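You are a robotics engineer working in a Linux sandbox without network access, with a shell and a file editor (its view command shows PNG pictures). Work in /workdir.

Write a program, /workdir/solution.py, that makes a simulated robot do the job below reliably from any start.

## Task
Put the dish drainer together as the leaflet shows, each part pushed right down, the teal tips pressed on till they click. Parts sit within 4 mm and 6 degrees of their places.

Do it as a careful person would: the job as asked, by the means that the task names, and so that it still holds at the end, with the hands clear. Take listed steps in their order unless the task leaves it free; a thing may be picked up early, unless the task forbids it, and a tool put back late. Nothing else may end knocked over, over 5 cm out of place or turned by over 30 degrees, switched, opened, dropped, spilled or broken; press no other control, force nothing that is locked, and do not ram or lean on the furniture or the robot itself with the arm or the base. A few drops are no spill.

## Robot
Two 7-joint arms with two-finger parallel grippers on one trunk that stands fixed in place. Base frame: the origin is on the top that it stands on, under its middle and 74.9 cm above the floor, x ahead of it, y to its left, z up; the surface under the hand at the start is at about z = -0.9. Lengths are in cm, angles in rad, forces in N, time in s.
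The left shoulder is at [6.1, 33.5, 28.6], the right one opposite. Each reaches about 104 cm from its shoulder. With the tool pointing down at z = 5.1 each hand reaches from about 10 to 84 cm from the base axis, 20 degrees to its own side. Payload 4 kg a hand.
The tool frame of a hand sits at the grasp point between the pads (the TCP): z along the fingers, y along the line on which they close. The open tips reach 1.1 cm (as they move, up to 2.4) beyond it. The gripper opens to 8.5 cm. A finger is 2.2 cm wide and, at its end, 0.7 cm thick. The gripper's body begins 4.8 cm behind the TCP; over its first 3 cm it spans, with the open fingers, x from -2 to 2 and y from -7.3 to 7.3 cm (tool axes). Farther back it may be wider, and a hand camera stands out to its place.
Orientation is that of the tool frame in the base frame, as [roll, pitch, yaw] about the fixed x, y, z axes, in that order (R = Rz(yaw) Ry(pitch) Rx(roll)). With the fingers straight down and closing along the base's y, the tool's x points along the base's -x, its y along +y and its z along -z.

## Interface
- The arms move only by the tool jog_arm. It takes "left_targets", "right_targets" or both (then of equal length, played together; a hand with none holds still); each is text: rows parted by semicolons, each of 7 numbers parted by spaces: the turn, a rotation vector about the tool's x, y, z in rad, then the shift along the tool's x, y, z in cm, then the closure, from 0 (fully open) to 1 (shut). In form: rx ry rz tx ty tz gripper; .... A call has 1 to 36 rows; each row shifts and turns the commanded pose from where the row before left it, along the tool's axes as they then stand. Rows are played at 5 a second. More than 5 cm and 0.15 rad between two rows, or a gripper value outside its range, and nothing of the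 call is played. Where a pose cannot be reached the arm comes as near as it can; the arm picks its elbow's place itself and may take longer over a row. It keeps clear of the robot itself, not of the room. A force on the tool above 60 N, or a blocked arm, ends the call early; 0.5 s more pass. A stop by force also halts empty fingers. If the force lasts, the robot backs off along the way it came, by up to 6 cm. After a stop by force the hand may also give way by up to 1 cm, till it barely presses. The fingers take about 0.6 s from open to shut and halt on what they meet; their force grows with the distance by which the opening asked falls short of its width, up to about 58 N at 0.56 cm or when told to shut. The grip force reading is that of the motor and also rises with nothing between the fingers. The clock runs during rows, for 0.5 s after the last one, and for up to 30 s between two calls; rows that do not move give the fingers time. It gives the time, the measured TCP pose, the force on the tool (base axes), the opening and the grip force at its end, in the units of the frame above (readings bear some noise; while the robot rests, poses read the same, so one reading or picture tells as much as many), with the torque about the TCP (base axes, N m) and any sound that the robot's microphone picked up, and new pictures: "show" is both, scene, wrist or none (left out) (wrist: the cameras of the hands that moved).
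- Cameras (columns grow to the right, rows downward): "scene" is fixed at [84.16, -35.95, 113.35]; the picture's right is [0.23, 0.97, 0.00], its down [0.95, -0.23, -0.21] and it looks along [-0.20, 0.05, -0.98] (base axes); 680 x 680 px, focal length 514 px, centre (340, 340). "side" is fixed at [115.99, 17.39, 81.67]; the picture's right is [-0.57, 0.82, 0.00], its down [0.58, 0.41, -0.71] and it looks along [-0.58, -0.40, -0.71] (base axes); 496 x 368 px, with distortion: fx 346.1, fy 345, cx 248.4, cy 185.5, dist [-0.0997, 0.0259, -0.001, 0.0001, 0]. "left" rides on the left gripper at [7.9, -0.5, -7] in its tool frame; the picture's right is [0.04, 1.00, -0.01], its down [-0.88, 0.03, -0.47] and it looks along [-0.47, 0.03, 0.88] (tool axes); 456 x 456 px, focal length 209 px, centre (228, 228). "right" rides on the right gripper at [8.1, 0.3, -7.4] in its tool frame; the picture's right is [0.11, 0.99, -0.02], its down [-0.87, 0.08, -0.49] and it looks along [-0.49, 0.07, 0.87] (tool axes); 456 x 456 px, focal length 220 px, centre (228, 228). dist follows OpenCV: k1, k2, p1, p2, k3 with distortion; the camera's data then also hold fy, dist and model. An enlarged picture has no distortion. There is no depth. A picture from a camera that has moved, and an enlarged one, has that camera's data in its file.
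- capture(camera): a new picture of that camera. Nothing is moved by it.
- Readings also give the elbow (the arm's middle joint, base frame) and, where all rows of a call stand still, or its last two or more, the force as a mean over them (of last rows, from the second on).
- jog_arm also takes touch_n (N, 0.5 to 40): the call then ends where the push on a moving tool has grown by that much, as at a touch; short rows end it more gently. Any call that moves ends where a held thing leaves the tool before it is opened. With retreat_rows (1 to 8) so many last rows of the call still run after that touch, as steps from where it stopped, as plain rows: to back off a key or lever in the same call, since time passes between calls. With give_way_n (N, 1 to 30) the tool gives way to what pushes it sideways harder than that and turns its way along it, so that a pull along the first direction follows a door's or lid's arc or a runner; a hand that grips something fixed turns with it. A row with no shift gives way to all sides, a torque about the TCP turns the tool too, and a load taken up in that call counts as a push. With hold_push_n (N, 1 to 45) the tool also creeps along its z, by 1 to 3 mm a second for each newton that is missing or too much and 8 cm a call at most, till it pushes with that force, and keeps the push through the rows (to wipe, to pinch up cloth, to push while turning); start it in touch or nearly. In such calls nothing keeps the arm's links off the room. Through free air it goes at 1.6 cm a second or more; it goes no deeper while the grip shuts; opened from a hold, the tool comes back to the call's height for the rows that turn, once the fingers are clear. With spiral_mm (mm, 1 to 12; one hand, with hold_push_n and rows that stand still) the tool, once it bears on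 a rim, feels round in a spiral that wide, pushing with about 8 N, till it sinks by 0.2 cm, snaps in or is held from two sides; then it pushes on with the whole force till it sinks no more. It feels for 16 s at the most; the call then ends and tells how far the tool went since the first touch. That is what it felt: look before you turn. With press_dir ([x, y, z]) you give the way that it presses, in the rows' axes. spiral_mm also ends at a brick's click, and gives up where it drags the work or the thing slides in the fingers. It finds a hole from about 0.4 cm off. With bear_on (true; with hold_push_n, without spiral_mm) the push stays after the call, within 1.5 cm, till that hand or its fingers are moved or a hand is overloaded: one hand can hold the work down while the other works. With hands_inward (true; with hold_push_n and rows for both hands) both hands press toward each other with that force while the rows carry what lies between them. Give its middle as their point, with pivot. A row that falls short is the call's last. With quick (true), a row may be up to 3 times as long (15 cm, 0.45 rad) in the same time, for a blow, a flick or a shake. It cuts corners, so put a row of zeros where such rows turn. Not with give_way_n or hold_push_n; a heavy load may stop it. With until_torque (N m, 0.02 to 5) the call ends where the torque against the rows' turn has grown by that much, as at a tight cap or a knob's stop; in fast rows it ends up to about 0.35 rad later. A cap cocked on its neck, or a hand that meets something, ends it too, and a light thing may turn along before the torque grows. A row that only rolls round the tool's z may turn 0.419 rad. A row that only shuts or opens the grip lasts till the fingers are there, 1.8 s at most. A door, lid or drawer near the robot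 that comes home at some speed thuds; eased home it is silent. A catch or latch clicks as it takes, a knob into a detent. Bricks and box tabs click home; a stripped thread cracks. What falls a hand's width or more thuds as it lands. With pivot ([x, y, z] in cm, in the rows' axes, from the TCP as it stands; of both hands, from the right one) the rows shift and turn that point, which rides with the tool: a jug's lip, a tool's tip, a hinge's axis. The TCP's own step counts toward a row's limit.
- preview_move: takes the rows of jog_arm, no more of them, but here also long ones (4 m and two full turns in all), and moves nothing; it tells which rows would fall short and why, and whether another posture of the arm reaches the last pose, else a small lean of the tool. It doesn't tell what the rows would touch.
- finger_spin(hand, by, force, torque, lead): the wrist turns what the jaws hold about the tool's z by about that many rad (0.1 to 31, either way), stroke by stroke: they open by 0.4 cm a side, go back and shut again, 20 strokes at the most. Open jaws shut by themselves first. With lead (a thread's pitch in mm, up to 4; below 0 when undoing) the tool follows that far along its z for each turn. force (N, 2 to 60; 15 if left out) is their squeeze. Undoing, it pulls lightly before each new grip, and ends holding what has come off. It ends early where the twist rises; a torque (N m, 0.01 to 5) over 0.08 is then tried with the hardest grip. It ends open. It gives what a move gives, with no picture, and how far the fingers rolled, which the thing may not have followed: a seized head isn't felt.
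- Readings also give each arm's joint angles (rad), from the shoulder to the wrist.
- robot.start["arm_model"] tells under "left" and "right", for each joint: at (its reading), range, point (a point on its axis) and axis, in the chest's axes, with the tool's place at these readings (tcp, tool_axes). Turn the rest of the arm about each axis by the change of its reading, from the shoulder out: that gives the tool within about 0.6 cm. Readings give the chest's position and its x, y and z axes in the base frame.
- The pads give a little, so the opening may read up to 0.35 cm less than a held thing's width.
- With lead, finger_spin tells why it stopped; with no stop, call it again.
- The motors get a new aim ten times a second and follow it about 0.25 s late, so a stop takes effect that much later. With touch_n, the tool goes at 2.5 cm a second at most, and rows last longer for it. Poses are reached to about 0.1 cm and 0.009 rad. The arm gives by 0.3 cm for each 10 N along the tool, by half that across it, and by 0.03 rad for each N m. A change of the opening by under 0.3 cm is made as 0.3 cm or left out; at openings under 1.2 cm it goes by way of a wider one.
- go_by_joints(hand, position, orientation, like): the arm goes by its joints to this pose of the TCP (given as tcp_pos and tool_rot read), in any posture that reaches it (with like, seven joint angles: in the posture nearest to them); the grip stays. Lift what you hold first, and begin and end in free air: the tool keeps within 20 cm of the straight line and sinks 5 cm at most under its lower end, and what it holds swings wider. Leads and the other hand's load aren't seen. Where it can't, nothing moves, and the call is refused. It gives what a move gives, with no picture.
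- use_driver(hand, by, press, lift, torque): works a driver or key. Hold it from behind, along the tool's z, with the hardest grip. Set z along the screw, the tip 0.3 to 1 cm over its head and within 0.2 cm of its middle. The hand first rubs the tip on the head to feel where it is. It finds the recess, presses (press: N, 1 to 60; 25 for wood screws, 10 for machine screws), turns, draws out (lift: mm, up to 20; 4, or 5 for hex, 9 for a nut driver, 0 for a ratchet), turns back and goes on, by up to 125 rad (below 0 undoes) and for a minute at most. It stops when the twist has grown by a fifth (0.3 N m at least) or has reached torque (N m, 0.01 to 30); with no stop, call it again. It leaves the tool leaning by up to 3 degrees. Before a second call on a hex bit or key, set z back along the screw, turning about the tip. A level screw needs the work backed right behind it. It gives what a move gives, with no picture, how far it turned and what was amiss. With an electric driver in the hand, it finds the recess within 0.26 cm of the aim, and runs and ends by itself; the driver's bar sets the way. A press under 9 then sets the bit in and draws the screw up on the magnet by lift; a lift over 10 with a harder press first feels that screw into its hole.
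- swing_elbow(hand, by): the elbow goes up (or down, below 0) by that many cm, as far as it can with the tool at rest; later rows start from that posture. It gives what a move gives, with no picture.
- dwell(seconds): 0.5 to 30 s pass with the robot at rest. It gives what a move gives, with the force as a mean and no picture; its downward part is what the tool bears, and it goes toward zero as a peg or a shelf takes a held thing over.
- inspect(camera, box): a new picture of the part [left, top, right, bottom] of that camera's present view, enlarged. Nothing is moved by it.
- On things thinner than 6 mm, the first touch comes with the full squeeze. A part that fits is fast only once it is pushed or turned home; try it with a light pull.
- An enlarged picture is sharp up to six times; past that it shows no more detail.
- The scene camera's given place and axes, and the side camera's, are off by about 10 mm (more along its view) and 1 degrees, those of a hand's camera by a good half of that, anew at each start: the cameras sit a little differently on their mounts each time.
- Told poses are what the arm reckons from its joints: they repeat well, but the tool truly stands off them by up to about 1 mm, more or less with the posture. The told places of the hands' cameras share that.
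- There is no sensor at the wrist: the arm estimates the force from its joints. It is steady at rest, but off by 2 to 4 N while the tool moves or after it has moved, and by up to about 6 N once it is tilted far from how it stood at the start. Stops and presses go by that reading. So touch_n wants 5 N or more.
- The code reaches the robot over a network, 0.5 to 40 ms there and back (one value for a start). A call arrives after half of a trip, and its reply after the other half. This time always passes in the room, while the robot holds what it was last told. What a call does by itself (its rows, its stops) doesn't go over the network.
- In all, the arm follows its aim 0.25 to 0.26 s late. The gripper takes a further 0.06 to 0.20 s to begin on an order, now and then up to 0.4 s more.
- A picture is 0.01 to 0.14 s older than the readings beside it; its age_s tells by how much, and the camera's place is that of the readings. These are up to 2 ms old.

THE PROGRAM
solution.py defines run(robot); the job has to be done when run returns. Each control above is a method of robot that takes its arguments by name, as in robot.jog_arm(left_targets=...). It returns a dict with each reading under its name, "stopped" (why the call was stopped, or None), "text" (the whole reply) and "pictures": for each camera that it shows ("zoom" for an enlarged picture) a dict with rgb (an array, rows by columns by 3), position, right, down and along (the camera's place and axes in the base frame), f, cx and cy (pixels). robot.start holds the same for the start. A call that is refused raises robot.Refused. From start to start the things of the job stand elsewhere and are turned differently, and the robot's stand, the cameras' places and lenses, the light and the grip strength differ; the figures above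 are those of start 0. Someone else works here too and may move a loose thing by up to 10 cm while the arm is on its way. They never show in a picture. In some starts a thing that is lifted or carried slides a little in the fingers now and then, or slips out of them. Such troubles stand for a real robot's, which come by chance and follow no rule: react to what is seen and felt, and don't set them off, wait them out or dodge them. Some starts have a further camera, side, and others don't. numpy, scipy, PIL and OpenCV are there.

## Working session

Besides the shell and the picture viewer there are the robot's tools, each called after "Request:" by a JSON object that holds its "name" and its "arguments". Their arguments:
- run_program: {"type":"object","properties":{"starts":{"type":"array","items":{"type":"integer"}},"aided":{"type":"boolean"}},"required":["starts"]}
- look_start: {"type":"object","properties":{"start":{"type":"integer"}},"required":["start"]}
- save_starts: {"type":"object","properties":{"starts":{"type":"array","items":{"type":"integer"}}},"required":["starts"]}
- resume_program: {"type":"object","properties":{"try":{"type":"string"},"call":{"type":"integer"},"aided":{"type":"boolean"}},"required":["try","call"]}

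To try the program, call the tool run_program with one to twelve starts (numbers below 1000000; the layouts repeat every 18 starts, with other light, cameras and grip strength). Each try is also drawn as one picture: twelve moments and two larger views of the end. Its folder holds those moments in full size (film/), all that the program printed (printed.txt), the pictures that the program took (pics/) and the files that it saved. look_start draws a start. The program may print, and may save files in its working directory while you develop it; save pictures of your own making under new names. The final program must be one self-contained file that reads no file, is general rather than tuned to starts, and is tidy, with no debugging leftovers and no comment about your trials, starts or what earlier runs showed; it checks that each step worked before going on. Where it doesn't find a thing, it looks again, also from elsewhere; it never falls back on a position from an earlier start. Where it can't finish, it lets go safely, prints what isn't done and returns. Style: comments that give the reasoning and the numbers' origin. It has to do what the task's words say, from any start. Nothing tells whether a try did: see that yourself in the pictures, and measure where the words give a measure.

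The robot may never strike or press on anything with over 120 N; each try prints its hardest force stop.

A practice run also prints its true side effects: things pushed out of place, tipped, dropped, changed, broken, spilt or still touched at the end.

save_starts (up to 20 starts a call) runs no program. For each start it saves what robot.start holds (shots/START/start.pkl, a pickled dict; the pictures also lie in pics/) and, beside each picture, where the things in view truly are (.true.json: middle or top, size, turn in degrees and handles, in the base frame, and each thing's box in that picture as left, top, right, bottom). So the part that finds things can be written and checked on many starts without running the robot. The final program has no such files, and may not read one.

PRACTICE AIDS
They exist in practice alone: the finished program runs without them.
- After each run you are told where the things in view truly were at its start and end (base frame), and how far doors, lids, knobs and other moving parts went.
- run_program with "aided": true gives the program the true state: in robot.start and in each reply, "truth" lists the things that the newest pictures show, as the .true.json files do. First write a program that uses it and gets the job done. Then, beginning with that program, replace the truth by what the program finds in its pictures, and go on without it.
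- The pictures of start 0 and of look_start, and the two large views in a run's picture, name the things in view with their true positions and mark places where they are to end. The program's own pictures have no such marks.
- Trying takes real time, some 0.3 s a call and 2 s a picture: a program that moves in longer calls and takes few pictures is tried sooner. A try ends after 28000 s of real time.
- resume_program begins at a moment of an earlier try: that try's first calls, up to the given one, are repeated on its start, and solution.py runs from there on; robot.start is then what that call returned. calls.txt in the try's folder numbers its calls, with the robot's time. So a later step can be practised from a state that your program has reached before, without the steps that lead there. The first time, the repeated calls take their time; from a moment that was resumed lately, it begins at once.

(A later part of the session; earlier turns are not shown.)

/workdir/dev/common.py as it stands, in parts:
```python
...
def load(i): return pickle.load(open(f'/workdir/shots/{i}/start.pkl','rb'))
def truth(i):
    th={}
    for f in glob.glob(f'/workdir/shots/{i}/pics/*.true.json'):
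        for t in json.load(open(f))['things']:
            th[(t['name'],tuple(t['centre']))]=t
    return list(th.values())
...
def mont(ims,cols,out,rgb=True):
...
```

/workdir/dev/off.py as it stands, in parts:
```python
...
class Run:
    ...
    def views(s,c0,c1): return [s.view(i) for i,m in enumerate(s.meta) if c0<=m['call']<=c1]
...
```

```bash
cd /workdir && cat src/e_search.py src/f_robot.py
```

```text
# --------------------------------------------------------------------------
# Finding things from scratch. The views are laid onto level planes, and each
# thing's outline is tried there at every place and yaw. The edge fit above then
# refines the best guesses and tells the true ones from the false.
# --------------------------------------------------------------------------

CELL, DIRECTIONS = 0.2, 16      # the planes' grid (half a wire's radius), and edge directions told apart
FLAT_KINDS = ("base", "hoop tray", "peg tray")
TEAL_KINDS = ("holder", "low hoop", "tip")


class Planes:
    """Level slices through what some views show round a middle, out to a half size."""

    def __init__(self, views, middle, half):
        self.views, self.cache = views, {}
        self.corner = np.asarray(middle[:2], float) - half
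        self.size = tuple(int(v) for v in np.broadcast_to(2 * np.asarray(half) / CELL, 2))

    def slice(self, feature, height):
        """An array [y, x]: the mean log blue, or how far from dark or teal the least such view is.

        A point inside a dark part looks dark from everywhere, so the last two carve out the parts.
        """
        layers = []
        for view in self.views:
            lens = np.array([[view.f, 0, view.middle[0] - 0.5], [0, view.f, view.middle[1] - 0.5], [0, 0, 1]])
            plane = np.array([[CELL, 0, self.corner[0]], [0, CELL, self.corner[1]], [0, 0, height], [0, 0, 1]])
            red, green, blue = np.moveaxis(view.log_rgb, 2, 0)
            image = red - green if feature == "teal" else red if feature == "dark" else blue
            layers.append(cv2.warpPerspective(image, lens @ inverse(view.frame)[:3] @ plane, self.size,
                                              flags=cv2.INTER_LINEAR | cv2.WARP_INVERSE_MAP, borderValue=np.nan))
        if feature != "blue":
            return np.fmax.reduce(layers)
        count = np.isfinite(layers).sum(0)
        return np.where(count > 0, np.nansum(layers, 0) / np.maximum(count, 1), np.nan).astype(np.float32)

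    def edge_maps(self, feature, height):
        """For each direction, how clearly the slice rises that way near each second cell (0 to 1)."""
        key = feature, round(height, 1)
        if key not in self.cache:
            layer = self.slice(*key)
            rise = np.nan_to_num([cv2.Sobel(layer, -1, 1, 0), cv2.Sobel(layer, -1, 0, 1)]) / 4
            size = np.hypot(*rise) + 1e-6
            clear = size ** 2 / (size ** 2 + (0.06 if feature == "blue" else 0.15) ** 2)
            maps = []
            for angle in np.arange(DIRECTIONS, dtype=np.float32) * 2 * np.pi / DIRECTIONS:
                agree = np.maximum((rise[0] * np.cos(angle) + rise[1] * np.sin(angle)) / size - 0.7, 0) / 0.3
                maps.append(cv2.dilate(clear * agree, np.ones((3, 3)))[::2, ::2])
            # Print and grain rise every way; taking off the mean leaves them no credit.
            self.cache[key] = np.array(maps) - np.mean(maps, 0)
        return self.cache[key]

    def guesses(self, feature, points, ways, yaws, count):
        """The best (score, pose) for an outline given as points and the ways in which the slice rises."""
        pad = int(length(points[:, :2]).max() / (2 * CELL)) + 2
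        maps = {z: np.pad(self.edge_maps(feature, z), ((0, 0), (pad, pad), (pad, pad))) for z in set(points[:, 2])}
        rows, columns = np.array(maps[points[0, 2]].shape[1:]) - 2 * pad
        scores = np.zeros((len(yaws), rows, columns), np.float32)
        for score, yaw in zip(scores, yaws):
            cells = np.round(apply(turned(z=yaw), points)[:, :2] / (2 * CELL)).astype(int) + pad
            bins = np.round((np.arctan2(ways[:, 1], ways[:, 0]) + yaw) * DIRECTIONS / (2 * np.pi)).astype(int)
            for (x, y), z, direction in zip(cells, points[:, 2], bins % DIRECTIONS):
                score += maps[z][direction, y:y + rows, x:x + columns]
        best = scores.max(0) / len(points)
        peaks = np.argwhere(best == ndimage.maximum_filter(best, 5))
        peaks = peaks[np.argsort(-best[tuple(peaks.T)])[:count]]
        return [(best[y, x], pose((*self.corner + np.array([x, y]) * 2 * CELL, 0), (0, 0, yaws[scores[:, y, x].argmax()])))
                for y, x in peaks]

    def flat_guesses(self, kind, scale, table, yaws=np.arange(0, 2 * np.pi, 0.03), count=1):
        """Guesses for the base or a tray, by the rims and holes that show from above."""
        edges = Edges(SHAPES[kind].at(pose((0, 0, table)), scale), [], 500 * UP, 1.3)
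        points = np.c_[edges.place[:, :2], edges.place[:, 2].round(1)]
        found = self.guesses("blue", points, edges.out * edges.sign[:, None], yaws, count)
        return [(score, raised(frame, table)) for score, frame in found]

    def part_guesses(self, kind, scale, rest, count):
        """Guesses for a part in a resting pose, by its cross-sections at a few heights."""
        solid_holder = Shape.of([box((-2.8, -4.5, 0), (2.8, 4.5, HEIGHT["holder"]), TEAL)])
        shape = (solid_holder if kind == "holder" else SHAPES[kind]).at(rest, scale)
        balls = shape.skin(0.5)
        foot, top = (balls[:, 2] - balls[:, 3]).min(), (balls[:, 2] + balls[:, 3]).max()
        levels = [(foot + top) / 2] if top - foot < 3 else np.arange(top - 0.4, foot + 2.5, -2.0)
        _, place, tangent, off_face, _ = shape.outline(500 * UP, 0.5)
        ways = unit(np.cross(tangent, UP))
        ways *= np.sign((ways * off_face).sum(1))[:, None]
        points = np.concatenate([np.c_[place[:, :2], np.full(len(place), z)] for z in levels])
        ways = np.tile(ways, (len(levels), 1))
        on_rim = (shape.distance(points - 0.12 * ways) < 0) & (shape.distance(points + 0.3 * ways) > 0.2)
        upright = tilt_of(rest) < 0.1
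        yaws = [0.0] if kind == "tip" or kind == "peg" and upright else np.arange(0, np.pi * (2 - upright), 0.07)
        found = self.guesses("teal" if kind in TEAL_KINDS else "dark", points[on_rim], ways[on_rim], yaws, count)
        return [(score, frame @ rest) for score, frame in found]


# --------------------------------------------------------------------------
# The robot: arms, paths and cameras.
# --------------------------------------------------------------------------

WIDE = 8.5              # the gripper's full opening
WRIST_TO_TCP = 30.95    # from the arm model
ARM_REACH = 71.0        # shoulder to wrist; upper arm and forearm add up to 73.5
ROW_SHIFT, ROW_TURN, ROWS_A_CALL = 4.5, 0.14, 36    # a little under jog_arm's limits


class Trouble(Exception):
    """A step did not go as planned."""


def pointing_down(place, yaw, lean=0.0, roll=0.0):
    """A tool pose with the camera toward yaw; lean swings the finger tips to the camera's side."""
    return pose(place, (0, 0, yaw)) @ turned(x=np.pi) @ turned(y=lean) @ turned(x=roll)


class Arm:
    def __init__(self, rig, side, model, chest):
        self.rig, self.side = rig, side
        self.zero, self.limits = np.array(model["at"]), np.array(model["range"])
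        self.points = apply(chest, model["point"])
        self.axes = unit(np.array(model["axis"]) @ chest[:3, :3].T)
        self.zero_tool = chest @ pose(model["tcp"], Rotation.from_matrix(np.array(model["tool_axes"]).T).as_matrix())
        self.shoulder = np.append(self.points[0, :2], self.points[1, 2])
        self.asked_opening = min(self.opening, WIDE)
        # Rows add to the commanded pose, which is not told. It is kept here as the running
        # mean of the readings, each of which scatters round it by some 0.4 mm.
        self.aim, self.readings_in_aim = self.tool, 1

    def reading(self, name):
        return self.rig.state[f"{self.side}_{name}"]

    @property
    def tool(self):
        return pose(self.reading("tcp_pos"), Rotation.from_euler("xyz", self.reading("tool_rot")).as_matrix())

    @property
    def joints(self):
        return np.array(self.reading("joint angles"))

    @property
    def opening(self):
        return self.reading("gripper_width")

    # ---- Kinematics

    def chain(self, joints):
        """The tool's pose and each joint's point and axis at these angles."""
        frame, points, axes = np.eye(4), [], []
        for point, axis, change in zip(self.points, self.axes, joints - self.zero):
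            points.append(apply(frame, point))
            axes.append(frame[:3, :3] @ axis)
            turn = cv2.Rodrigues(axis * change)[0]
            frame = frame @ pose(point - turn @ point, turn)
        return frame @ self.zero_tool, np.array(points), np.array(axes)

    def bearing(self, place):
        return np.arctan2(*(np.asarray(place)[1::-1] - self.shoulder[1::-1]))

    def twist(self, tool):
        """The camera's yaw off straight outward; the last joint is about mid-range at 0."""
        return wrap(yaw_of(tool) - self.bearing(tool[:3, 3]))

    def stretch(self, tool):
        return length(apply(tool, [0, 0, -WRIST_TO_TCP]) - self.shoulder)

    def reaches(self, tool):
        return 28 < self.stretch(tool) < ARM_REACH and abs(self.twist(tool)) < 2.6

    def upright_posture(self, tool):
        """Rough joint angles for a pose, with the elbow straight up."""
        sense = np.sign(self.axes[0, 2])
        return np.array([sense * self.bearing(tool[:3, 3]), 0.5, 0, 1.4, 0, 1.2, sense * self.twist(tool)])

    def postures(self, path, joints=None):
        """The joint angles along a path; like the controller, by the least joint motion."""
        joints, out = self.joints if joints is None else joints, []
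        for goal in path:
            for _ in range(3):
                tool, points, axes = self.chain(joints)
                slope = np.r_[np.cross(axes, tool[:3, 3] - points).T / 100, axes.T]
                miss = np.r_[(goal[:3, 3] - tool[:3, 3]) / 100, turn_of(goal @ inverse(tool))]
                joints = joints + slope.T @ np.linalg.solve(slope @ slope.T + 1e-5 * np.eye(6), miss)
            out.append(joints)
        return np.array(out)

    def skeleton(self, joints):
        """Points along the arm, from the shoulder to the finger tips and out to the camera."""
        tool, points, _ = self.chain(joints)
        corners = [points[1], points[3], points[5], tool[:3, 3], apply(tool, [7, 0, -10])]
        return np.concatenate([np.linspace(a, b, 7) for a, b in zip(corners, corners[1:])])

    def path(self, goals, start=None, pace=ROW_SHIFT):
        """Poses one row apart through the goals. Yaw turns the way round that the last joint allows."""
        poses, here = [], self.aim if start is None else start
        for goal in goals:
            spin = (self.twist(goal) + self.bearing(goal[:3, 3])) - (self.twist(here) + self.bearing(here[:3, 3]))
            if abs(wrap(spin)) < 0.2:
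                spin = wrap(spin)
            rest = turn_of(inverse(here) @ turned(z=-spin) @ goal)
            shift = goal[:3, 3] - here[:3, 3]
            count = int(np.ceil(max(length(shift) / pace, (abs(spin) + length(rest)) / ROW_TURN, 1e-6)))
            poses += [pose(here[:3, 3] + share * shift, (turned(z=share * spin) @ here @ turned(*share * rest))[:3, :3])
                      for share in np.arange(1, count + 1) / count]
            here = goal
        return poses

    # ---- Motion

    def move(self, *goals, opening=None, pace=ROW_SHIFT, rest=0, **options):
        """Go through the goals, then rest for some rows. Returns the last reply.

        Without options (touch_n and the like) the way is meant to be free, and a stop is Trouble.
        """
        if opening is not None:
            self.asked_opening = float(np.clip(opening, 0, WIDE))
        poses = [self.aim] + self.path(goals or [self.aim], pace=pace)
        poses += poses[-1:] * rest
        steps = [inverse(a) @ b for a, b in zip(poses, poses[1:])]
        rows = [" ".join(f"{v:.5f}" for v in (*turn_of(step), *step[:3, 3], 1 - self.asked_opening / WIDE))
                for step in steps]
        for first in range(0, len(rows), ROWS_A_CALL):
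            targets = {f"{self.side}_targets": "; ".join(rows[first:first + ROWS_A_CALL])}
            reply = self.rig.call("jog_arm", **targets, **options)
            if reply["stopped"]:
                break
        miss = inverse(poses[-1]) @ self.tool
        strayed = reply["stopped"] or options.keys() - {"touch_n"} or length(miss[:3, 3]) > 0.25
        self.readings_in_aim = 0 if strayed else min(self.readings_in_aim + 1, 6)
        share = 1 / max(self.readings_in_aim, 1)
        self.aim = poses[-1] @ pose(miss[:3, 3] * share, turn_of(miss) * share)
        if reply["stopped"] and not options:
            raise Trouble(f"the {self.side} arm stopped: {reply['stopped']}")
        return reply

    def grip(self, opening):
        return self.move(opening=opening, rest=1)

    def unwind(self, tool):
        """Go to a pose by the joints, ending with the elbow up and the wrist untwisted."""
        reply = self.rig.call("go_by_joints", hand=self.side, position=tool[:3, 3].tolist(),
                              orientation=Rotation.from_matrix(tool[:3, :3]).as_euler("xyz").tolist(),
                              like=self.upright_posture(tool).tolist())
        self.aim, self.readings_in_aim = self.tool, 1
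        if reply["stopped"]:
            raise Trouble(f"the {self.side} arm stopped: {reply['stopped']}")

    # ---- Looking

    def looking_at(self, target, eye, yaw):
        """The tool pose that puts the camera at eye and has the target clear of the fingers."""
        bracket = self.rig.scene.brackets[self.side]
        way = apply(turned(z=-yaw), unit(np.asarray(target) - eye))
        # The camera itself looks 0.5 rad toward the fingers; the free part of its picture is
        # centred 0.2 rad short of that. Sideways its wide angle covers half of the slant.
        lean = np.clip(np.arctan2(way[0], -way[2]) + 0.3, -0.55, 0.75)
        tool = pointing_down((0, 0, 0), yaw, lean, 0.5 * np.arcsin(way[1]))
        return pose(eye - apply(tool, bracket[:3, 3])) @ tool


class Rig:
    """The robot with its latest readings."""

    def __init__(self, robot, scene):
        self.robot, self.scene, self.state = robot, scene, dict(robot.start)
        chest = pose(self.state["chest position"])
        self.arms = {side: Arm(self, side, robot.start["arm_model"][side], chest) for side in ("left", "right")}
        self.lenses = {camera: View(picture, camera, scene.mounts, None, None)
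                       for camera, picture in robot.start["pictures"].items()}
        self.fixed_cameras = [camera for camera in self.lenses if camera not in self.arms]
        for side, arm in self.arms.items():
            scene.brackets[side] = inverse(arm.tool) @ self.lenses[side].told

    def other(self, arm):
        return self.arms["left" if arm.side == "right" else "right"]

    def call(self, name, **arguments):
        try:
            reply = getattr(self.robot, name)(**arguments)
        except self.robot.Refused as refusal:
            raise Trouble(f"{name} was refused: {refusal}") from refusal
        self.state.update(reply)
        return reply

    def shape(self):
        """Both arms as they stand, a millimetre stouter, to tell what they hide."""
        shapes = []
        for side, arm in self.arms.items():
            _, points, _ = arm.chain(arm.joints)
            shapes += [self.scene.hand(side, arm.opening).at(arm.tool),
                       Shape.of([rod(points[a], points[b], 6, ROUGH) for a, b in ((1, 3), (3, 5))])]
        whole = Shape.joined(shapes)
        whole.half = whole.half + 0.1
        return whole

    def lens(self, camera):
        """The camera's whole field as it now stands."""
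        if camera in self.arms:
            self.lenses[camera].told = self.arms[camera].tool @ self.scene.brackets[camera]
        return self.lenses[camera]

    def look(self, camera, points=None, margin=1.0, finest=None):
        """Enlarged views that hold the points (or the whole field).

        With finest, the part is split into tiles till a pixel spans no more than that many cm.
        """
        lens = self.lens(camera)
        size = np.array(lens.rgb.shape[1::-1], float)
        low, high, depth = np.zeros(2), size, 50.0
        if points is not None:
            depths = apply(inverse(lens.frame), points)[:, 2]
            if depths.min() < 1:
                return []
            pixels, depth = lens.project(points), np.median(depths)
            low = np.maximum(pixels.min(0) - margin * lens.f / depth, 0)
            high = np.minimum(pixels.max(0) + margin * lens.f / depth, size)
            if (high - low).min() < 4:
                return []
        side = min((high - low).max(), size.min())
        if finest:
            side /= np.ceil(side * depth / lens.f / size.min() / finest)
        counts = np.ceil((high - low) / side - 0.01).astype(int)
        side = np.clip(side * 1.04, size.max() / 6, size.min())     # sharp up to six times
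        views, tools, robot = [], {name: arm.tool for name, arm in self.arms.items()}, self.shape()
        for tile in np.ndindex(*counts):
            corner = np.clip(low + (high - low) * (np.array(tile) + 0.5) / counts - side / 2, 0, size - side)
            reply = self.call("inspect", camera=camera, box=[int(v) for v in (*corner, *corner + side)])
            views.append(View(reply["pictures"]["zoom"], camera, self.scene.mounts, tools, robot))
            views[-1].station = views[0].station
        return views
```

```bash
cd /workdir && cat dev/hooks.py dev/off.py dev/common.py dev/x4.py dev/t2.py dev/ed.py dev/mont.py
```

```text
# ---- DEV HOOKS
import pickle, time, os
np.set_printoptions(precision=3,suppress=True,linewidth=200)
_views=[]; _calls=[]; _t0=time.time(); _rig=[]
_out=open('dev.txt','w')
def D(*a):
    print('%6.1f'%(_rig[0].state['t'] if _rig else 0),'#%d'%len(_calls),*a,file=_out,flush=True)
_look=Rig.look
def _look2(self,camera,*a,**k):
    vs=_look(self,camera,*a,**k)
    for i,v in enumerate(vs):
        v.n=len(_views)
        _views.append(dict(camera=camera,tools=v.tools,robot=vars(v.robot),station=v.station,t=self.state['t'],call=len(_calls)-len(vs)+i+1,mounts=dict(self.scene.mounts),scale=self.scene.scale,
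            things=[(t.kind,t.frame.copy(),t.hand,t.place is not None) for t in self.scene.things],truth=self.state.get('truth')))
    return vs
Rig.look=_look2
_call=Rig.call
def _call2(self,name,**k):
    if not _rig: _rig.append(self)
    t=time.time(); r=_call(self,name,**k)
    _calls.append((name,k,{a:b for a,b in r.items() if a not in('pictures','text')},time.time()-t))
    ex={a:b for a,b in r.items() if a not in self.robot.start and a not in('taken','truth') and 'mean force' not in a and 'joints allow' not in a}
    if name!='inspect' and (r['stopped'] or ex): D('   >',name,{a:b for a,b in k.items() if 'targets' not in a},r['stopped'],ex)
    return r
Rig.call=_call2
_run=run
def run(robot):
    try: _run(robot)
    finally:
        pickle.dump((_views,_calls),open('log.pkl','wb'))
        D('real %.0f s; calls %.0f s of which pictures %.0f s (%d)'%(time.time()-_t0,sum(c[3] for c in _calls),sum(c[3] for c in _calls if c[0]=='inspect'),len(_views)))
from common import *
import time,sys
for _f in sorted(glob.glob('/workdir/src/[a-z]_*.py')): exec(compile(open(_f).read(),_f,'exec'))
np.set_printoptions(precision=3,suppress=True,linewidth=200,legacy='1.25')
def D(*a): print(*a)
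NAMES={'drainer base':'base','tall black hoop':'tall hoop','low teal hoop':'low hoop','cutlery holder':'holder','black peg':'peg','teal tip':'tip','black divider':'divider'}
def true_things(T):
    return [Thing(NAMES[t['name']],pose(t['centre'][:2]+[t['foot_top_z'][0]],(0,0,np.radians(t['yaw']+90*('hoop' in t['name']))))) for t in T if t['name'] in NAMES]
class Run:
    def __init__(s,d):
        s.d=d=glob.glob('/workdir/runs/'+d)[0]; s.meta,s.calls=pickle.load(open(d+'/log.pkl','rb'))
        s.files=sorted(glob.glob(d+'/pics/*_zoom.png'),key=lambda f:int(os.path.basename(f).split('_')[0])); s.start=int(d.split('start')[1].split('_')[0])
        s.scene=Scene()
        L=[i for i in starts() if i%18==s.start%18][0]; s.T=sorted(truth(L),key=lambda t:t['name']!='drainer base')
    def view(s,i):
        m=s.meta[i]; v=View(loadpic(s.files[i]),m['camera'],s.scene.mounts,m['tools'],Shape(**m['robot'])); v.station=m['station']; v.n=i; return v
    def views(s,c0,c1): return [s.view(i) for i,m in enumerate(s.meta) if c0<=m['call']<=c1]
    def restore(s,i):
        m=s.meta[i]; s.scene.mounts.update(m['mounts']); s.scene.scale=m['scale']; s.scene.things=[]
        for k,f,h,p in m['things']:
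            t=Thing(k,f.copy()); t.hand=h; s.scene.things.append(t)
def overlay(sc,v,things=None,gain=1.):
    im=np.clip(v.rgb*gain,0,255).astype(np.uint8)
    for t in sc.things if things is None else things:
        e=sc.edges(t,v)
        if len(e):
            o,c=e.measure(.15)
            for p,oo,cc in zip(v.project(e.place),o,c): cv2.circle(im,(int(p[0]*16),int(p[1]*16)),10,(0,255,0) if cc>.4 and abs(oo)<max(.06,.8*e.pixel) else (255,0,0),-1,cv2.LINE_AA,4)
    cv2.putText(im,f'{v.n} {v.camera}',(3,14),0,.5,(255,255,0),1)
    return cv2.resize(im,(456,456*im.shape[0]//im.shape[1]),interpolation=cv2.INTER_AREA)
import json,pickle,numpy as np,glob,os,cv2
def starts(): return sorted(int(x) for x in os.listdir('/workdir/shots'))
def load(i): return pickle.load(open(f'/workdir/shots/{i}/start.pkl','rb'))
def truth(i):
    th={}
    for f in glob.glob(f'/workdir/shots/{i}/pics/*.true.json'):
        for t in json.load(open(f))['things']:
            th[(t['name'],tuple(t['centre']))]=t
    return list(th.values())
def loadpic(f):
    f=f.replace('.png','')
    p=json.load(open(f+'.json'))
    for k in ('position','right','down','along','dist'):
        if k in p: p[k]=np.array(p[k],float)
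    p['rgb']=cv2.imread(f+'.png')[:,:,::-1].copy()
    return p
def mont(ims,cols,out,rgb=True):
    h=max(i.shape[0] for i in ims); w=max(i.shape[1] for i in ims)
    L=[]
    for i in ims:
        if i.ndim==2: i=np.dstack([i]*3)
        c=np.zeros((h,w,3),np.uint8); c[:i.shape[0],:i.shape[1]]=i; L.append(c)
    while len(L)%cols: L.append(np.zeros_like(L[0]))
    m=np.vstack([np.hstack(L[i:i+cols]) for i in range(0,len(L),cols)])
    cv2.imwrite(out,m[:,:,::-1] if rgb else m)

NAMES={'drainer base':'base','tall black hoop':'tall hoop','low teal hoop':'low hoop','cutlery holder':'holder','black peg':'peg','teal tip':'tip','black divider':'divider'}
def true_things(T):
    return [Thing(NAMES[t['name']],pose(t['centre'][:2]+[t['foot_top_z'][0]],(0,0,np.radians(t['yaw']+90*('hoop' in t['name']))))) for t in T if t['name'] in NAMES]
def station(arm,target,offset,twist,height=40):
    b=arm.bearing(target)
    eye=np.append(target[:2],height)+apply(turned(z=b),[*offset,0])
    for _ in range(30):
        tool=arm.looking_at(target,eye,arm.bearing(eye)+twist)
        s=arm.stretch(tool)
        if 30<s<ARM_REACH-2: return tool
        eye=eye+apply(turned(z=arm.bearing(eye)),[2 if s<=30 else -2,0,0])
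def run(robot):
    sc=Scene(); rig=Rig(robot,sc); T=true_things(robot.start['truth']); sc.things=T
    sc.scale=robot.start['truth'][0]['size'][0]/30; base=T[0]; B0=base.frame.copy()
    park={}
    for side,arm in rig.arms.items():
        t=arm.tool; t[2,3]=42; arm.move(t)
    for side,arm in rig.arms.items():
        y=arm.shoulder[1]
        park[side]=pointing_down((32,y*1.7,40),np.sign(y)*.7)
        arm.unwind(pointing_down((45,y*.7-5,44),0,.3)); D(side,arm.joints)
        rig.look(side,finest=.13)
    for side,arm in rig.arms.items(): arm.move(park[side])
    for c in rig.fixed_cameras: rig.look(c,sc.shape(base).skin(5)[:,:3],4); rig.look(c,finest=.1)
    for side,arm in rig.arms.items():
        V=[]
        for off,tw in [((0,0),-1.5),((16,0),0),((-12,0),0),((0,0),1.5)]:
            arm.move(station(arm,B0[:3,3],off,tw),rest=1); D(arm.joints,arm.tool[:3,3])
            V+=rig.look(side,sc.shape(base).skin(5)[:,:3],1.5,finest=.06)
        r=sc.fit({base:leeway(1,1,.001,.03)},V,[.8,.6,.4,.3,.2,.1,.1,.08],sway=.03,mount=(side,np.repeat([.5,.01],3)),scale=True)
        D('CAL',side,r[base],sc.scale*30,base.frame[:3,3]-B0[:3,3],turn_of(base.frame@inverse(B0)),sc.mounts[side][:3,3],turn_of(sc.mounts[side]),np.array([length(v.shift[:3,3]) for v in V]).max())
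        rig.look(side,apply(arm.tool,[[1.1,4.25,1.1],[-1.1,4.25,1.1],[0,5,-2]]));rig.look(side,apply(arm.tool,[[1.1,-4.25,1.1],[-1.1,-4.25,1.1],[0,-5,-2]]))
        C=np.mean([t.frame[:3,3] for t in T[1:] if ('hoop' in t.kind)==(side=='right')],0)
        P=C+np.array(list(itertools.product((-14,14),(-14,14),(0,10))))
        for off,tw in [((0,24),.8),((20,0),0),((0,-24),-.8),((-16,0),0),((0,0),0)]:
            arm.move(station(arm,C+[0,0,4],off,tw),rest=1); D(arm.joints,arm.tool[:3,3])
            rig.look(side,P,0,finest=.1)
        arm.move(park[side])
from off import *
for name in ('007_start0','007_start26'):
  r=Run(name); sc=r.scene; TT=true_things(r.T); B0=TT[0].frame.copy(); s0=r.T[0]['size'][0]/30
  for V in (r.views(3,7),r.views(8,12)):
    t=time.time(); P=Planes(V,(50,-5),np.array([35,55]))
    for s in np.arange(.9,1.11,.025):
        g=P.flat_guesses('base',s,-.5,count=3); print('%.3f %.2f'%(s/s0,g[0][0]),(g[0][1]@inverse(B0))[:3,:3][1,0].round(2),(g[0][1]-B0)[:2,3].round(1),end=' | ')
    print(time.time()-t)
  sc.things=TT[:1]; base=TT[0]
  for side,V,W in(('left',r.views(25,43),r.views(46,56)),('right',r.views(58,76),r.views(79,90))):
    base.frame=B0.copy(); sc.scale=s0*1.002
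    sc.fit({base:leeway(1,1,.001,.03)},V,[1.5,1.2,1,.8,.6,.4,.3,.2,.1,.1,.08],sway=.03,mount=(side,np.repeat([.8,.01],3)))
    C=np.mean([t.frame[:3,3] for t in TT[1:] if ('hoop' in t.kind)==(side=='right')],0)
    P=Planes(W,C,18); z=base.frame[2,3]
    for k in ('hoop tray','peg tray'):
        print(k,[(round(s,2),f[:2,3].round(1),round(yaw_of(f),2)) for s,f in P.flat_guesses(k,sc.scale,z,count=2)])
    for k in (('tall hoop','low hoop') if side=='right' else ('holder','divider','peg','tip')):
        t=time.time(); G=P.part_guesses(k,sc.scale,pose((0,0,z+.45)),7)
        print(k,['%.2f/%.1f'%(s,min(length((f-t.frame)[:2,3]) for t in TT if t.kind==k)) for s,f in G],'%.1fs'%(time.time()-t))
def sub(f,*pairs):
    f='/workdir/'+f; s=open(f).read()
    for a,b in pairs:
        assert s.count(a)==1,(f,a,s.count(a)); s=s.replace(a,b)
    open(f,'w').write(s)
def between(f,a,b,new):
    f='/workdir/'+f; s=open(f).read(); assert s.count(a)==1,(a,s.count(a)); i=s.index(a); j=s.index(b,i+len(a)) if b else len(s)
    open(f,'w').write(s[:i]+new+s[j:])
import sys,cv2,numpy as np
# usage: mont.py out cols size files...
out,cols,size=sys.argv[1],int(sys.argv[2]),int(sys.argv[3])
ims=[]
for f in sys.argv[4:]:
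    im=cv2.imread(f); h,w=im.shape[:2]; s=size/max(h,w)
    im=cv2.resize(im,(round(w*s),round(h*s)),interpolation=cv2.INTER_AREA if s<1 else cv2.INTER_CUBIC)
    c=np.zeros((size,size,3),np.uint8); c[:im.shape[0],:im.shape[1]]=im
    cv2.putText(c,'/'.join(f.split('/')[-3::2])[-34:],(3,12),0,0.4,(0,255,255),1)
    ims.append(c)
while len(ims)%cols: ims.append(np.zeros_like(ims[0]))
cv2.imwrite(out,np.vstack([np.hstack(ims[i:i+cols]) for i in range(0,len(ims),cols)]))
```

View /workdir/start0/pics/000_scene.png

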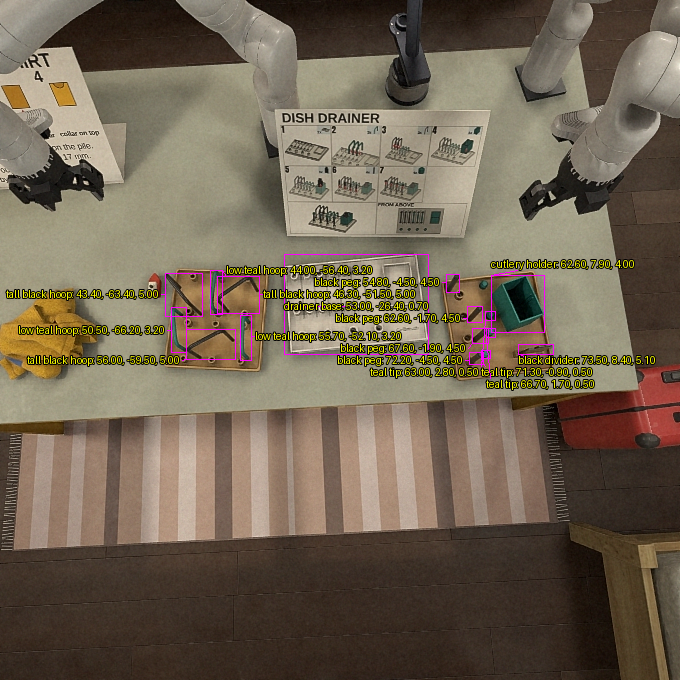

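View /workdir/start0/pics/000_side.png

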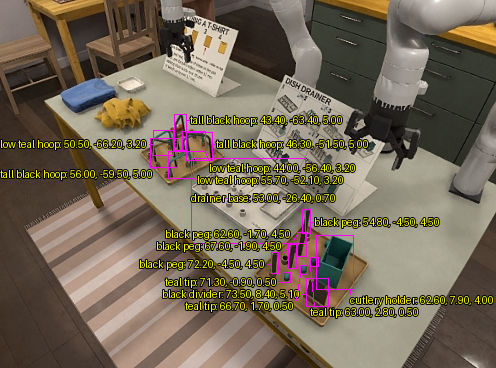

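```bash
cd /workdir/dev && python3 -c "
from common import *
for i in range(18):
    j=i if i!=8 else 26
    T=truth(j)
    print('L',i, 'side' in load(j)['pictures'])
    for n in ['drainer base','tall black hoop','low teal hoop','cutlery holder','black divider','black peg','teal tip']:
        print('   ',n[-8:],' '.join('(%.0f,%.0f,%d|%.1f)'%(t['centre'][0],t['centre'][1],t['yaw'],t['foot_top_z'][0]) for t in T if t['name']==n),end='')
    print()
"; python3 -c "
from common import *
print(json.dumps(truth(0)[0]))
print(load(0).keys())
"
```

```text
L 0 True
    ner base (53,-26,82|-0.9)    ack hoop (43,-63,-64|-0.4) (56,-60,16|-0.4) (46,-52,-157|-0.4)    eal hoop (50,-66,-94|-0.4) (44,-56,-106|-0.4) (56,-52,-103|-0.4)    y holder (63,8,-83|-0.4)     divider (74,8,83|-0.4)    lack peg (72,-4,10|-0.4) (68,-2,67|-0.4) (63,-2,-170|-0.4) (55,-4,169|-0.4)    teal tip (71,-1,178|-0.4) (67,2,162|-0.4) (63,3,111|-0.4)
L 1 True
    ner base (50,-9,84|-0.9)    ack hoop (55,-39,-125|-0.4) (65,-39,68|-0.4) (56,-34,74|-0.4)    eal hoop (69,-45,-123|-0.4) (58,-46,-112|-0.4) (66,-34,-96|-0.4)    y holder (48,30,-58|-0.4)     divider (57,35,124|-0.4)    lack peg (62,26,38|-0.4) (59,24,67|-0.4) (56,21,22|-0.4) (52,19,-37|-0.4)    teal tip (60,31,-141|-0.4) (56,27,-85|-0.4) (54,25,19|-0.4)
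L 2 True
    ner base (42,2,84|-0.7)    ack hoop (58,-34,156|-0.2) (44,-33,48|-0.2) (45,-27,-106|-0.2)    eal hoop (52,-24,-75|-0.2) (47,-38,59|-0.2) (54,-31,116|-0.2)    y holder (48,41,93|-0.2)     divider (60,38,73|-0.2)    lack peg (57,29,178|-0.2) (50,30,10|-0.2) (46,30,-125|-0.2) (43,31,-161|-0.2)    teal tip (58,33,27|-0.2) (52,34,-62|-0.2) (48,35,58|-0.2)
L 3 True
    ner base (57,1,101|-0.1)    ack hoop (65,-32,-102|0.3) (74,-28,165|0.3) (60,-22,111|0.3)    eal hoop (72,-24,164|0.3) (64,-26,-48|0.3) (68,-20,-59|0.3)    y holder (54,40,137|0.3)     divider (63,42,103|0.3)    lack peg (68,29,-153|0.3) (60,31,-98|0.3) (55,27,107|0.3) (50,28,154|0.3)    teal tip (63,34,30|0.3) (60,35,-79|0.3) (55,33,75|0.3)
L 4 True
    ner base (61,-4,100|-0.5)    ack hoop (70,-44,-58|0.0) (76,-35,-74|0.0) (63,-33,139|0.0)    eal hoop (79,-39,137|0.0) (65,-38,-11|0.0) (72,-26,159|0.0)    y holder (54,29,16|0.0)     divider (68,33,105|0.0)    lack peg (70,20,-50|0.0) (65,21,-43|0.0) (59,19,123|0.0) (54,17,-31|0.0)    teal tip (70,25,-41|0.0) (64,25,-139|0.0) (58,22,-155|0.0)
L 5 True
    ner base (46,-4,94|-0.8)    ack hoop (47,-35,56|-0.3) (55,-43,-133|-0.3) (58,-31,30|-0.3)    eal hoop (56,-40,-128|-0.3) (43,-39,57|-0.3) (47,-27,-104|-0.3)    y holder (54,32,-94|-0.3)     divider (64,30,88|-0.3)    lack peg (63,19,67|-0.3) (58,18,-89|-0.3) (52,18,49|-0.3) (48,17,-173|-0.3)    teal tip (63,23,-172|-0.3) (59,22,156|-0.3) (55,22,61|-0.3)
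L 6 True
    ner base (48,-2,-23|-0.1)    ack hoop (40,-41,-153|0.3) (49,-43,-29|0.3) (47,-50,-120|0.3)    eal hoop (44,-36,61|0.3) (38,-46,-146|0.3) (54,-37,46|0.3)    y holder (57,26,158|0.3)     divider (66,21,57|0.3)    lack peg (60,10,-144|0.3) (54,13,-84|0.3) (50,16,10|0.3) (50,19,172|0.3)    teal tip (64,16,-155|0.3) (58,18,-27|0.3) (55,18,42|0.3)
L 7 True
    ner base (40,-18,79|-0.6)    ack hoop (41,-61,-33|-0.1) (43,-55,-95|-0.1) (42,-50,-126|-0.1)    eal hoop (51,-61,75|-0.1) (52,-55,19|-0.1) (52,-49,-148|-0.1)    y holder (55,12,48|-0.1)     divider (66,10,82|-0.1)    lack peg (62,-1,36|-0.1) (58,-0,-62|-0.1) (55,2,-96|-0.1) (49,2,177|-0.1)    teal tip (62,4,-122|-0.1) (57,3,143|-0.1) (53,6,-106|-0.1)
L 8 True
    ner base (55,-16,101|-0.1)    ack hoop (54,-54,-120|0.3) (67,-47,-164|0.3) (68,-43,-143|0.3)    eal hoop (64,-56,-125|0.3) (59,-44,79|0.3) (59,-40,-81|0.3)    y holder (61,20,-96|0.3)     divider (72,20,94|0.3)    lack peg (75,7,-4|0.3) (68,7,91|0.3) (65,9,-99|0.3) (60,7,-133|0.3)    teal tip (74,10,84|0.3) (69,15,-81|0.3) (65,14,123|0.3)
L 9 True
    ner base (48,3,89|-0.4)    ack hoop (55,-18,-128|0.1) (42,-24,-60|0.1) (55,-25,72|0.1)    eal hoop (45,-32,74|0.1) (44,-20,116|0.1) (54,-30,-88|0.1)    y holder (50,38,-103|0.1)     divider (62,38,84|0.1)    lack peg (60,27,-36|0.1) (56,27,-116|0.1) (52,25,-117|0.1) (44,29,-12|0.1)    teal tip (60,32,140|0.1) (56,30,-53|0.1) (53,29,44|0.1)
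L 10 True
    ner base (49,-3,88|-0.4)    ack hoop (54,-42,-97|0.1) (66,-38,-123|0.1) (54,-35,-66|0.1)    eal hoop (63,-31,92|0.1) (62,-27,102|0.1) (53,-28,-59|0.1)    y holder (56,33,114|0.1)     divider (67,33,87|0.1)    lack peg (68,22,20|0.1) (59,22,163|0.1) (56,20,-88|0.1) (51,21,129|0.1)    teal tip (67,28,149|0.1) (63,25,19|0.1) (56,26,82|0.1)
L 11 True
    ner base (56,-6,111|-0.6)    ack hoop (68,-40,-58|0.0) (79,-32,-15|0.0) (66,-27,-88|0.0)    eal hoop (80,-38,130|0.0) (66,-31,79|0.0) (76,-24,-97|0.0)    y holder (56,34,-101|0.0)     divider (66,34,104|0.0)    lack peg (68,20,53|0.0) (63,23,-65|0.0) (57,21,-143|0.0) (54,20,-135|0.0)    teal tip (68,28,-4|0.0) (61,26,-118|0.0) (58,25,-55|0.0)
L 12 True
    ner base (51,-12,82|-0.7)    ack hoop (46,-44,116|-0.2) (57,-42,-115|-0.2) (48,-40,105|-0.2)    eal hoop (59,-47,-134|-0.2) (51,-33,80|-0.2) (58,-37,-87|-0.2)    y holder (62,27,-86|-0.2)     divider (71,24,69|-0.2)    lack peg (66,12,153|-0.2) (62,14,105|-0.2) (59,14,117|-0.2) (52,18,107|-0.2)    teal tip (70,17,-151|-0.2) (62,17,48|-0.2) (58,21,116|-0.2)
L 13 True
    ner base (52,-10,89|-0.8)    ack hoop (49,-40,7|-0.3) (60,-41,0|-0.3) (60,-32,86|-0.3)    eal hoop (59,-48,-97|-0.3) (48,-46,-120|-0.3) (49,-34,92|-0.3)    y holder (58,25,-100|-0.3)     divider (71,25,87|-0.3)    lack peg (71,13,-76|-0.3) (66,12,31|-0.3) (61,14,-33|-0.3) (55,14,17|-0.3)    teal tip (69,16,170|-0.3) (66,16,107|-0.3) (62,18,76|-0.3)
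L 14 True
    ner base (55,6,92|-0.6)    ack hoop (57,-28,-137|-0.1) (70,-20,135|-0.1) (62,-16,-91|-0.1)    eal hoop (69,-31,57|-0.1) (60,-23,-160|-0.1) (68,-25,96|-0.1)    y holder (50,40,-26|-0.1)     divider (57,46,126|-0.1)    lack peg (64,37,18|-0.1) (62,34,-151|-0.1) (56,29,130|-0.1) (52,30,51|-0.1)    teal tip (60,42,-9|-0.1) (59,36,62|-0.1) (55,35,63|-0.1)
L 15 True
    ner base (46,-6,80|-0.3)    ack hoop (46,-44,42|0.2) (58,-39,-33|0.2) (57,-30,95|0.2)    eal hoop (57,-35,123|0.2) (46,-37,24|0.2) (45,-30,98|0.2)    y holder (49,28,111|0.2)     divider (61,28,104|0.2)    lack peg (60,16,29|0.2) (56,17,-148|0.2) (50,15,-174|0.2) (48,18,-152|0.2)    teal tip (63,18,-179|0.2) (56,20,108|0.2) (53,22,-37|0.2)
L 16 True
    ner base (45,14,114|-0.4)    ack hoop (63,-20,180|0.1) (72,-14,-5|0.1) (64,-5,-54|0.1)    eal hoop (69,-8,-178|0.1) (60,-16,-32|0.1) (56,-12,108|0.1)    y holder (28,45,-62|0.1)     divider (37,52,130|0.0)    lack peg (44,42,-155|0.1) (40,38,10|0.1) (38,35,-127|0.1) (33,32,51|0.1)    teal tip (45,46,-118|0.1) (40,42,-32|0.1) (34,42,151|0.1)
L 17 True
    ner base (54,-5,94|-0.5)    ack hoop (69,-40,-54|0.1) (56,-38,141|0.1) (55,-32,151|0.1)    eal hoop (59,-42,-81|0.1) (65,-34,-43|0.1) (66,-29,-79|0.1)    y holder (57,33,-75|0.1)     divider (68,35,107|0.0)    lack peg (70,22,157|0.1) (68,24,29|0.1) (63,20,42|0.1) (55,18,-11|0.1)    teal tip (70,30,10|0.1) (64,26,115|0.1) (59,27,97|0.1)
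{"name": "drainer base", "centre": [53.0, -26.4, 0.7], "size": [31.1, 20.8, 3.3], "yaw": 82.0, "tilt": 0, "foot_top_z": [-0.9, 2.4], "box": [0, 82, 133, 217]}
dict_keys(['stopped', 'text', 't', 'left_tcp_pos', 'left_tool_rot', 'left_force', 'left_torque', 'left_gripper_width', 'left_finger_force', 'left_joint angles', 'left_elbow', 'right_tcp_pos', 'right_tool_rot', 'right_force', 'right_torque', 'right_gripper_width', 'right_finger_force', 'right_joint angles', 'right_elbow', 'chest position', 'chest axes', 'pictures', 'arm_model'])
```

```bash
cd /workdir && cat runs/007_start0/dev.txt | cut -c1-200 | tail -30; ls runs/007_start0/pics/*.png | wc -l; cd dev; python3 -c "
from off import *
r=Run('007_start0')
V=r.views(46,56)+r.views(79,90)
mont([v.rgb.astype(np.uint8) for v in V],4,'/tmp/m.png'); print(len(V))
"
```

```text
  45.8 #48    > jog_arm {} None {"left joints allow a turn about the tool's z of": [3.316, -3.316]}
  45.8 #48 [ 0.534  0.744  0.098  0.75  -0.07   1.457  0.026] [63.72  1.46 31.64]
  48.7 #50    > jog_arm {} None {"left joints allow a turn about the tool's z of": [2.443, -4.189]}
  48.7 #50 [ 0.826  0.665 -0.005  0.827  0.222  1.597  0.826] [50.69 -5.9  34.01]
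  52.4 #52    > jog_arm {} None {"left joints allow a turn about the tool's z of": [4.189, -4.189]}
  52.4 #52 [ 0.63   0.099  0.141  2.063 -0.051  0.265  0.042] [50.51  8.63 29.56]
  54.1 #54    > jog_arm {} None {"left joints allow a turn about the tool's z of": [3.316, -3.491]}
  54.1 #54 [ 0.574  0.56   0.141  1.131 -0.094  1.157  0.052] [61.03  2.89 30.94]
  57.4 #56    > jog_arm {} None {"left joints allow a turn about the tool's z of": [2.967, -4.014]}
  61.0 #57    > jog_arm {} None {"right joints allow a turn about the tool's z of": [1.396, -5.411]}
  61.0 #57 [ 0.452  0.445  0.024  1.328  0.281  1.44  -1.838] [ 52.17 -21.    30.6 ]
  64.5 #62    > jog_arm {} None {"right joints allow a turn about the tool's z of": [3.142, -3.491]}
  64.5 #62 [ 0.028  0.674 -0.288  0.836  0.175  1.719 -0.103] [ 60.3  -25.17  33.34]
  66.7 #67    > jog_arm {} None {"right joints allow a turn about the tool's z of": [4.712, -4.712]}
  66.7 #67 [-0.169 -0.314 -0.209  2.316 -0.218  0.555  0.239] [ 38.42 -28.28  29.47]
  70.1 #72    > jog_arm {} None {"right joints allow a turn about the tool's z of": [5.585, -1.222]}
  70.1 #72 [ 0.044  0.442  0.346  1.356 -0.431  1.487  1.981] [ 53.1  -32.05  30.59]
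  70.1 #76 CAL right (np.float64(0.4656646035956381), 6786) 30.698869223458665 [ 0.154 -0.046 -0.447] [ 0.    -0.     0.035] [-1.416  0.701  0.672] [ 0.018  0.025 -0.013] 0.07309560093552847
  75.0 #79    > jog_arm {} None {"right joints allow a turn about the tool's z of": [4.712, -2.269]}
  75.0 #79 [ 0.264  0.569  0.677  1.066 -0.077  1.66   1.068] [ 54.39 -44.21  35.05]
  78.1 #81    > jog_arm {} None {"right joints allow a turn about the tool's z of": [3.491, -2.967]}
  78.1 #81 [-0.204  0.745  0.869  0.833 -0.534  1.805  0.29 ] [ 54.1  -60.73  33.3 ]
  81.8 #83    > jog_arm {} None {"right joints allow a turn about the tool's z of": [2.618, -3.84]}
  81.8 #83 [-0.497  0.661  1.049  1.056 -0.761  1.888 -0.468] [ 40.05 -69.59  35.11]
  85.7 #85    > jog_arm {} None {"right joints allow a turn about the tool's z of": [4.363, -4.538]}
  85.7 #85 [ 0.494 -0.379  0.696  2.325  0.749  0.616 -0.801] [ 37.03 -50.67  29.32]
  88.0 #87    > jog_arm {} None {"right joints allow a turn about the tool's z of": [2.967, -4.189]}
  88.0 #87 [ 1.571 -0.281  1.878  1.791  0.382  0.99  -0.33 ] [ 44.71 -55.14  30.6 ]
  89.5 #89    > jog_arm {} None {"right joints allow a turn about the tool's z of": [2.967, -4.014]}
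  89.5 #89 real 84 s; calls 79 s of which pictures 25 s (63)
67
10
```

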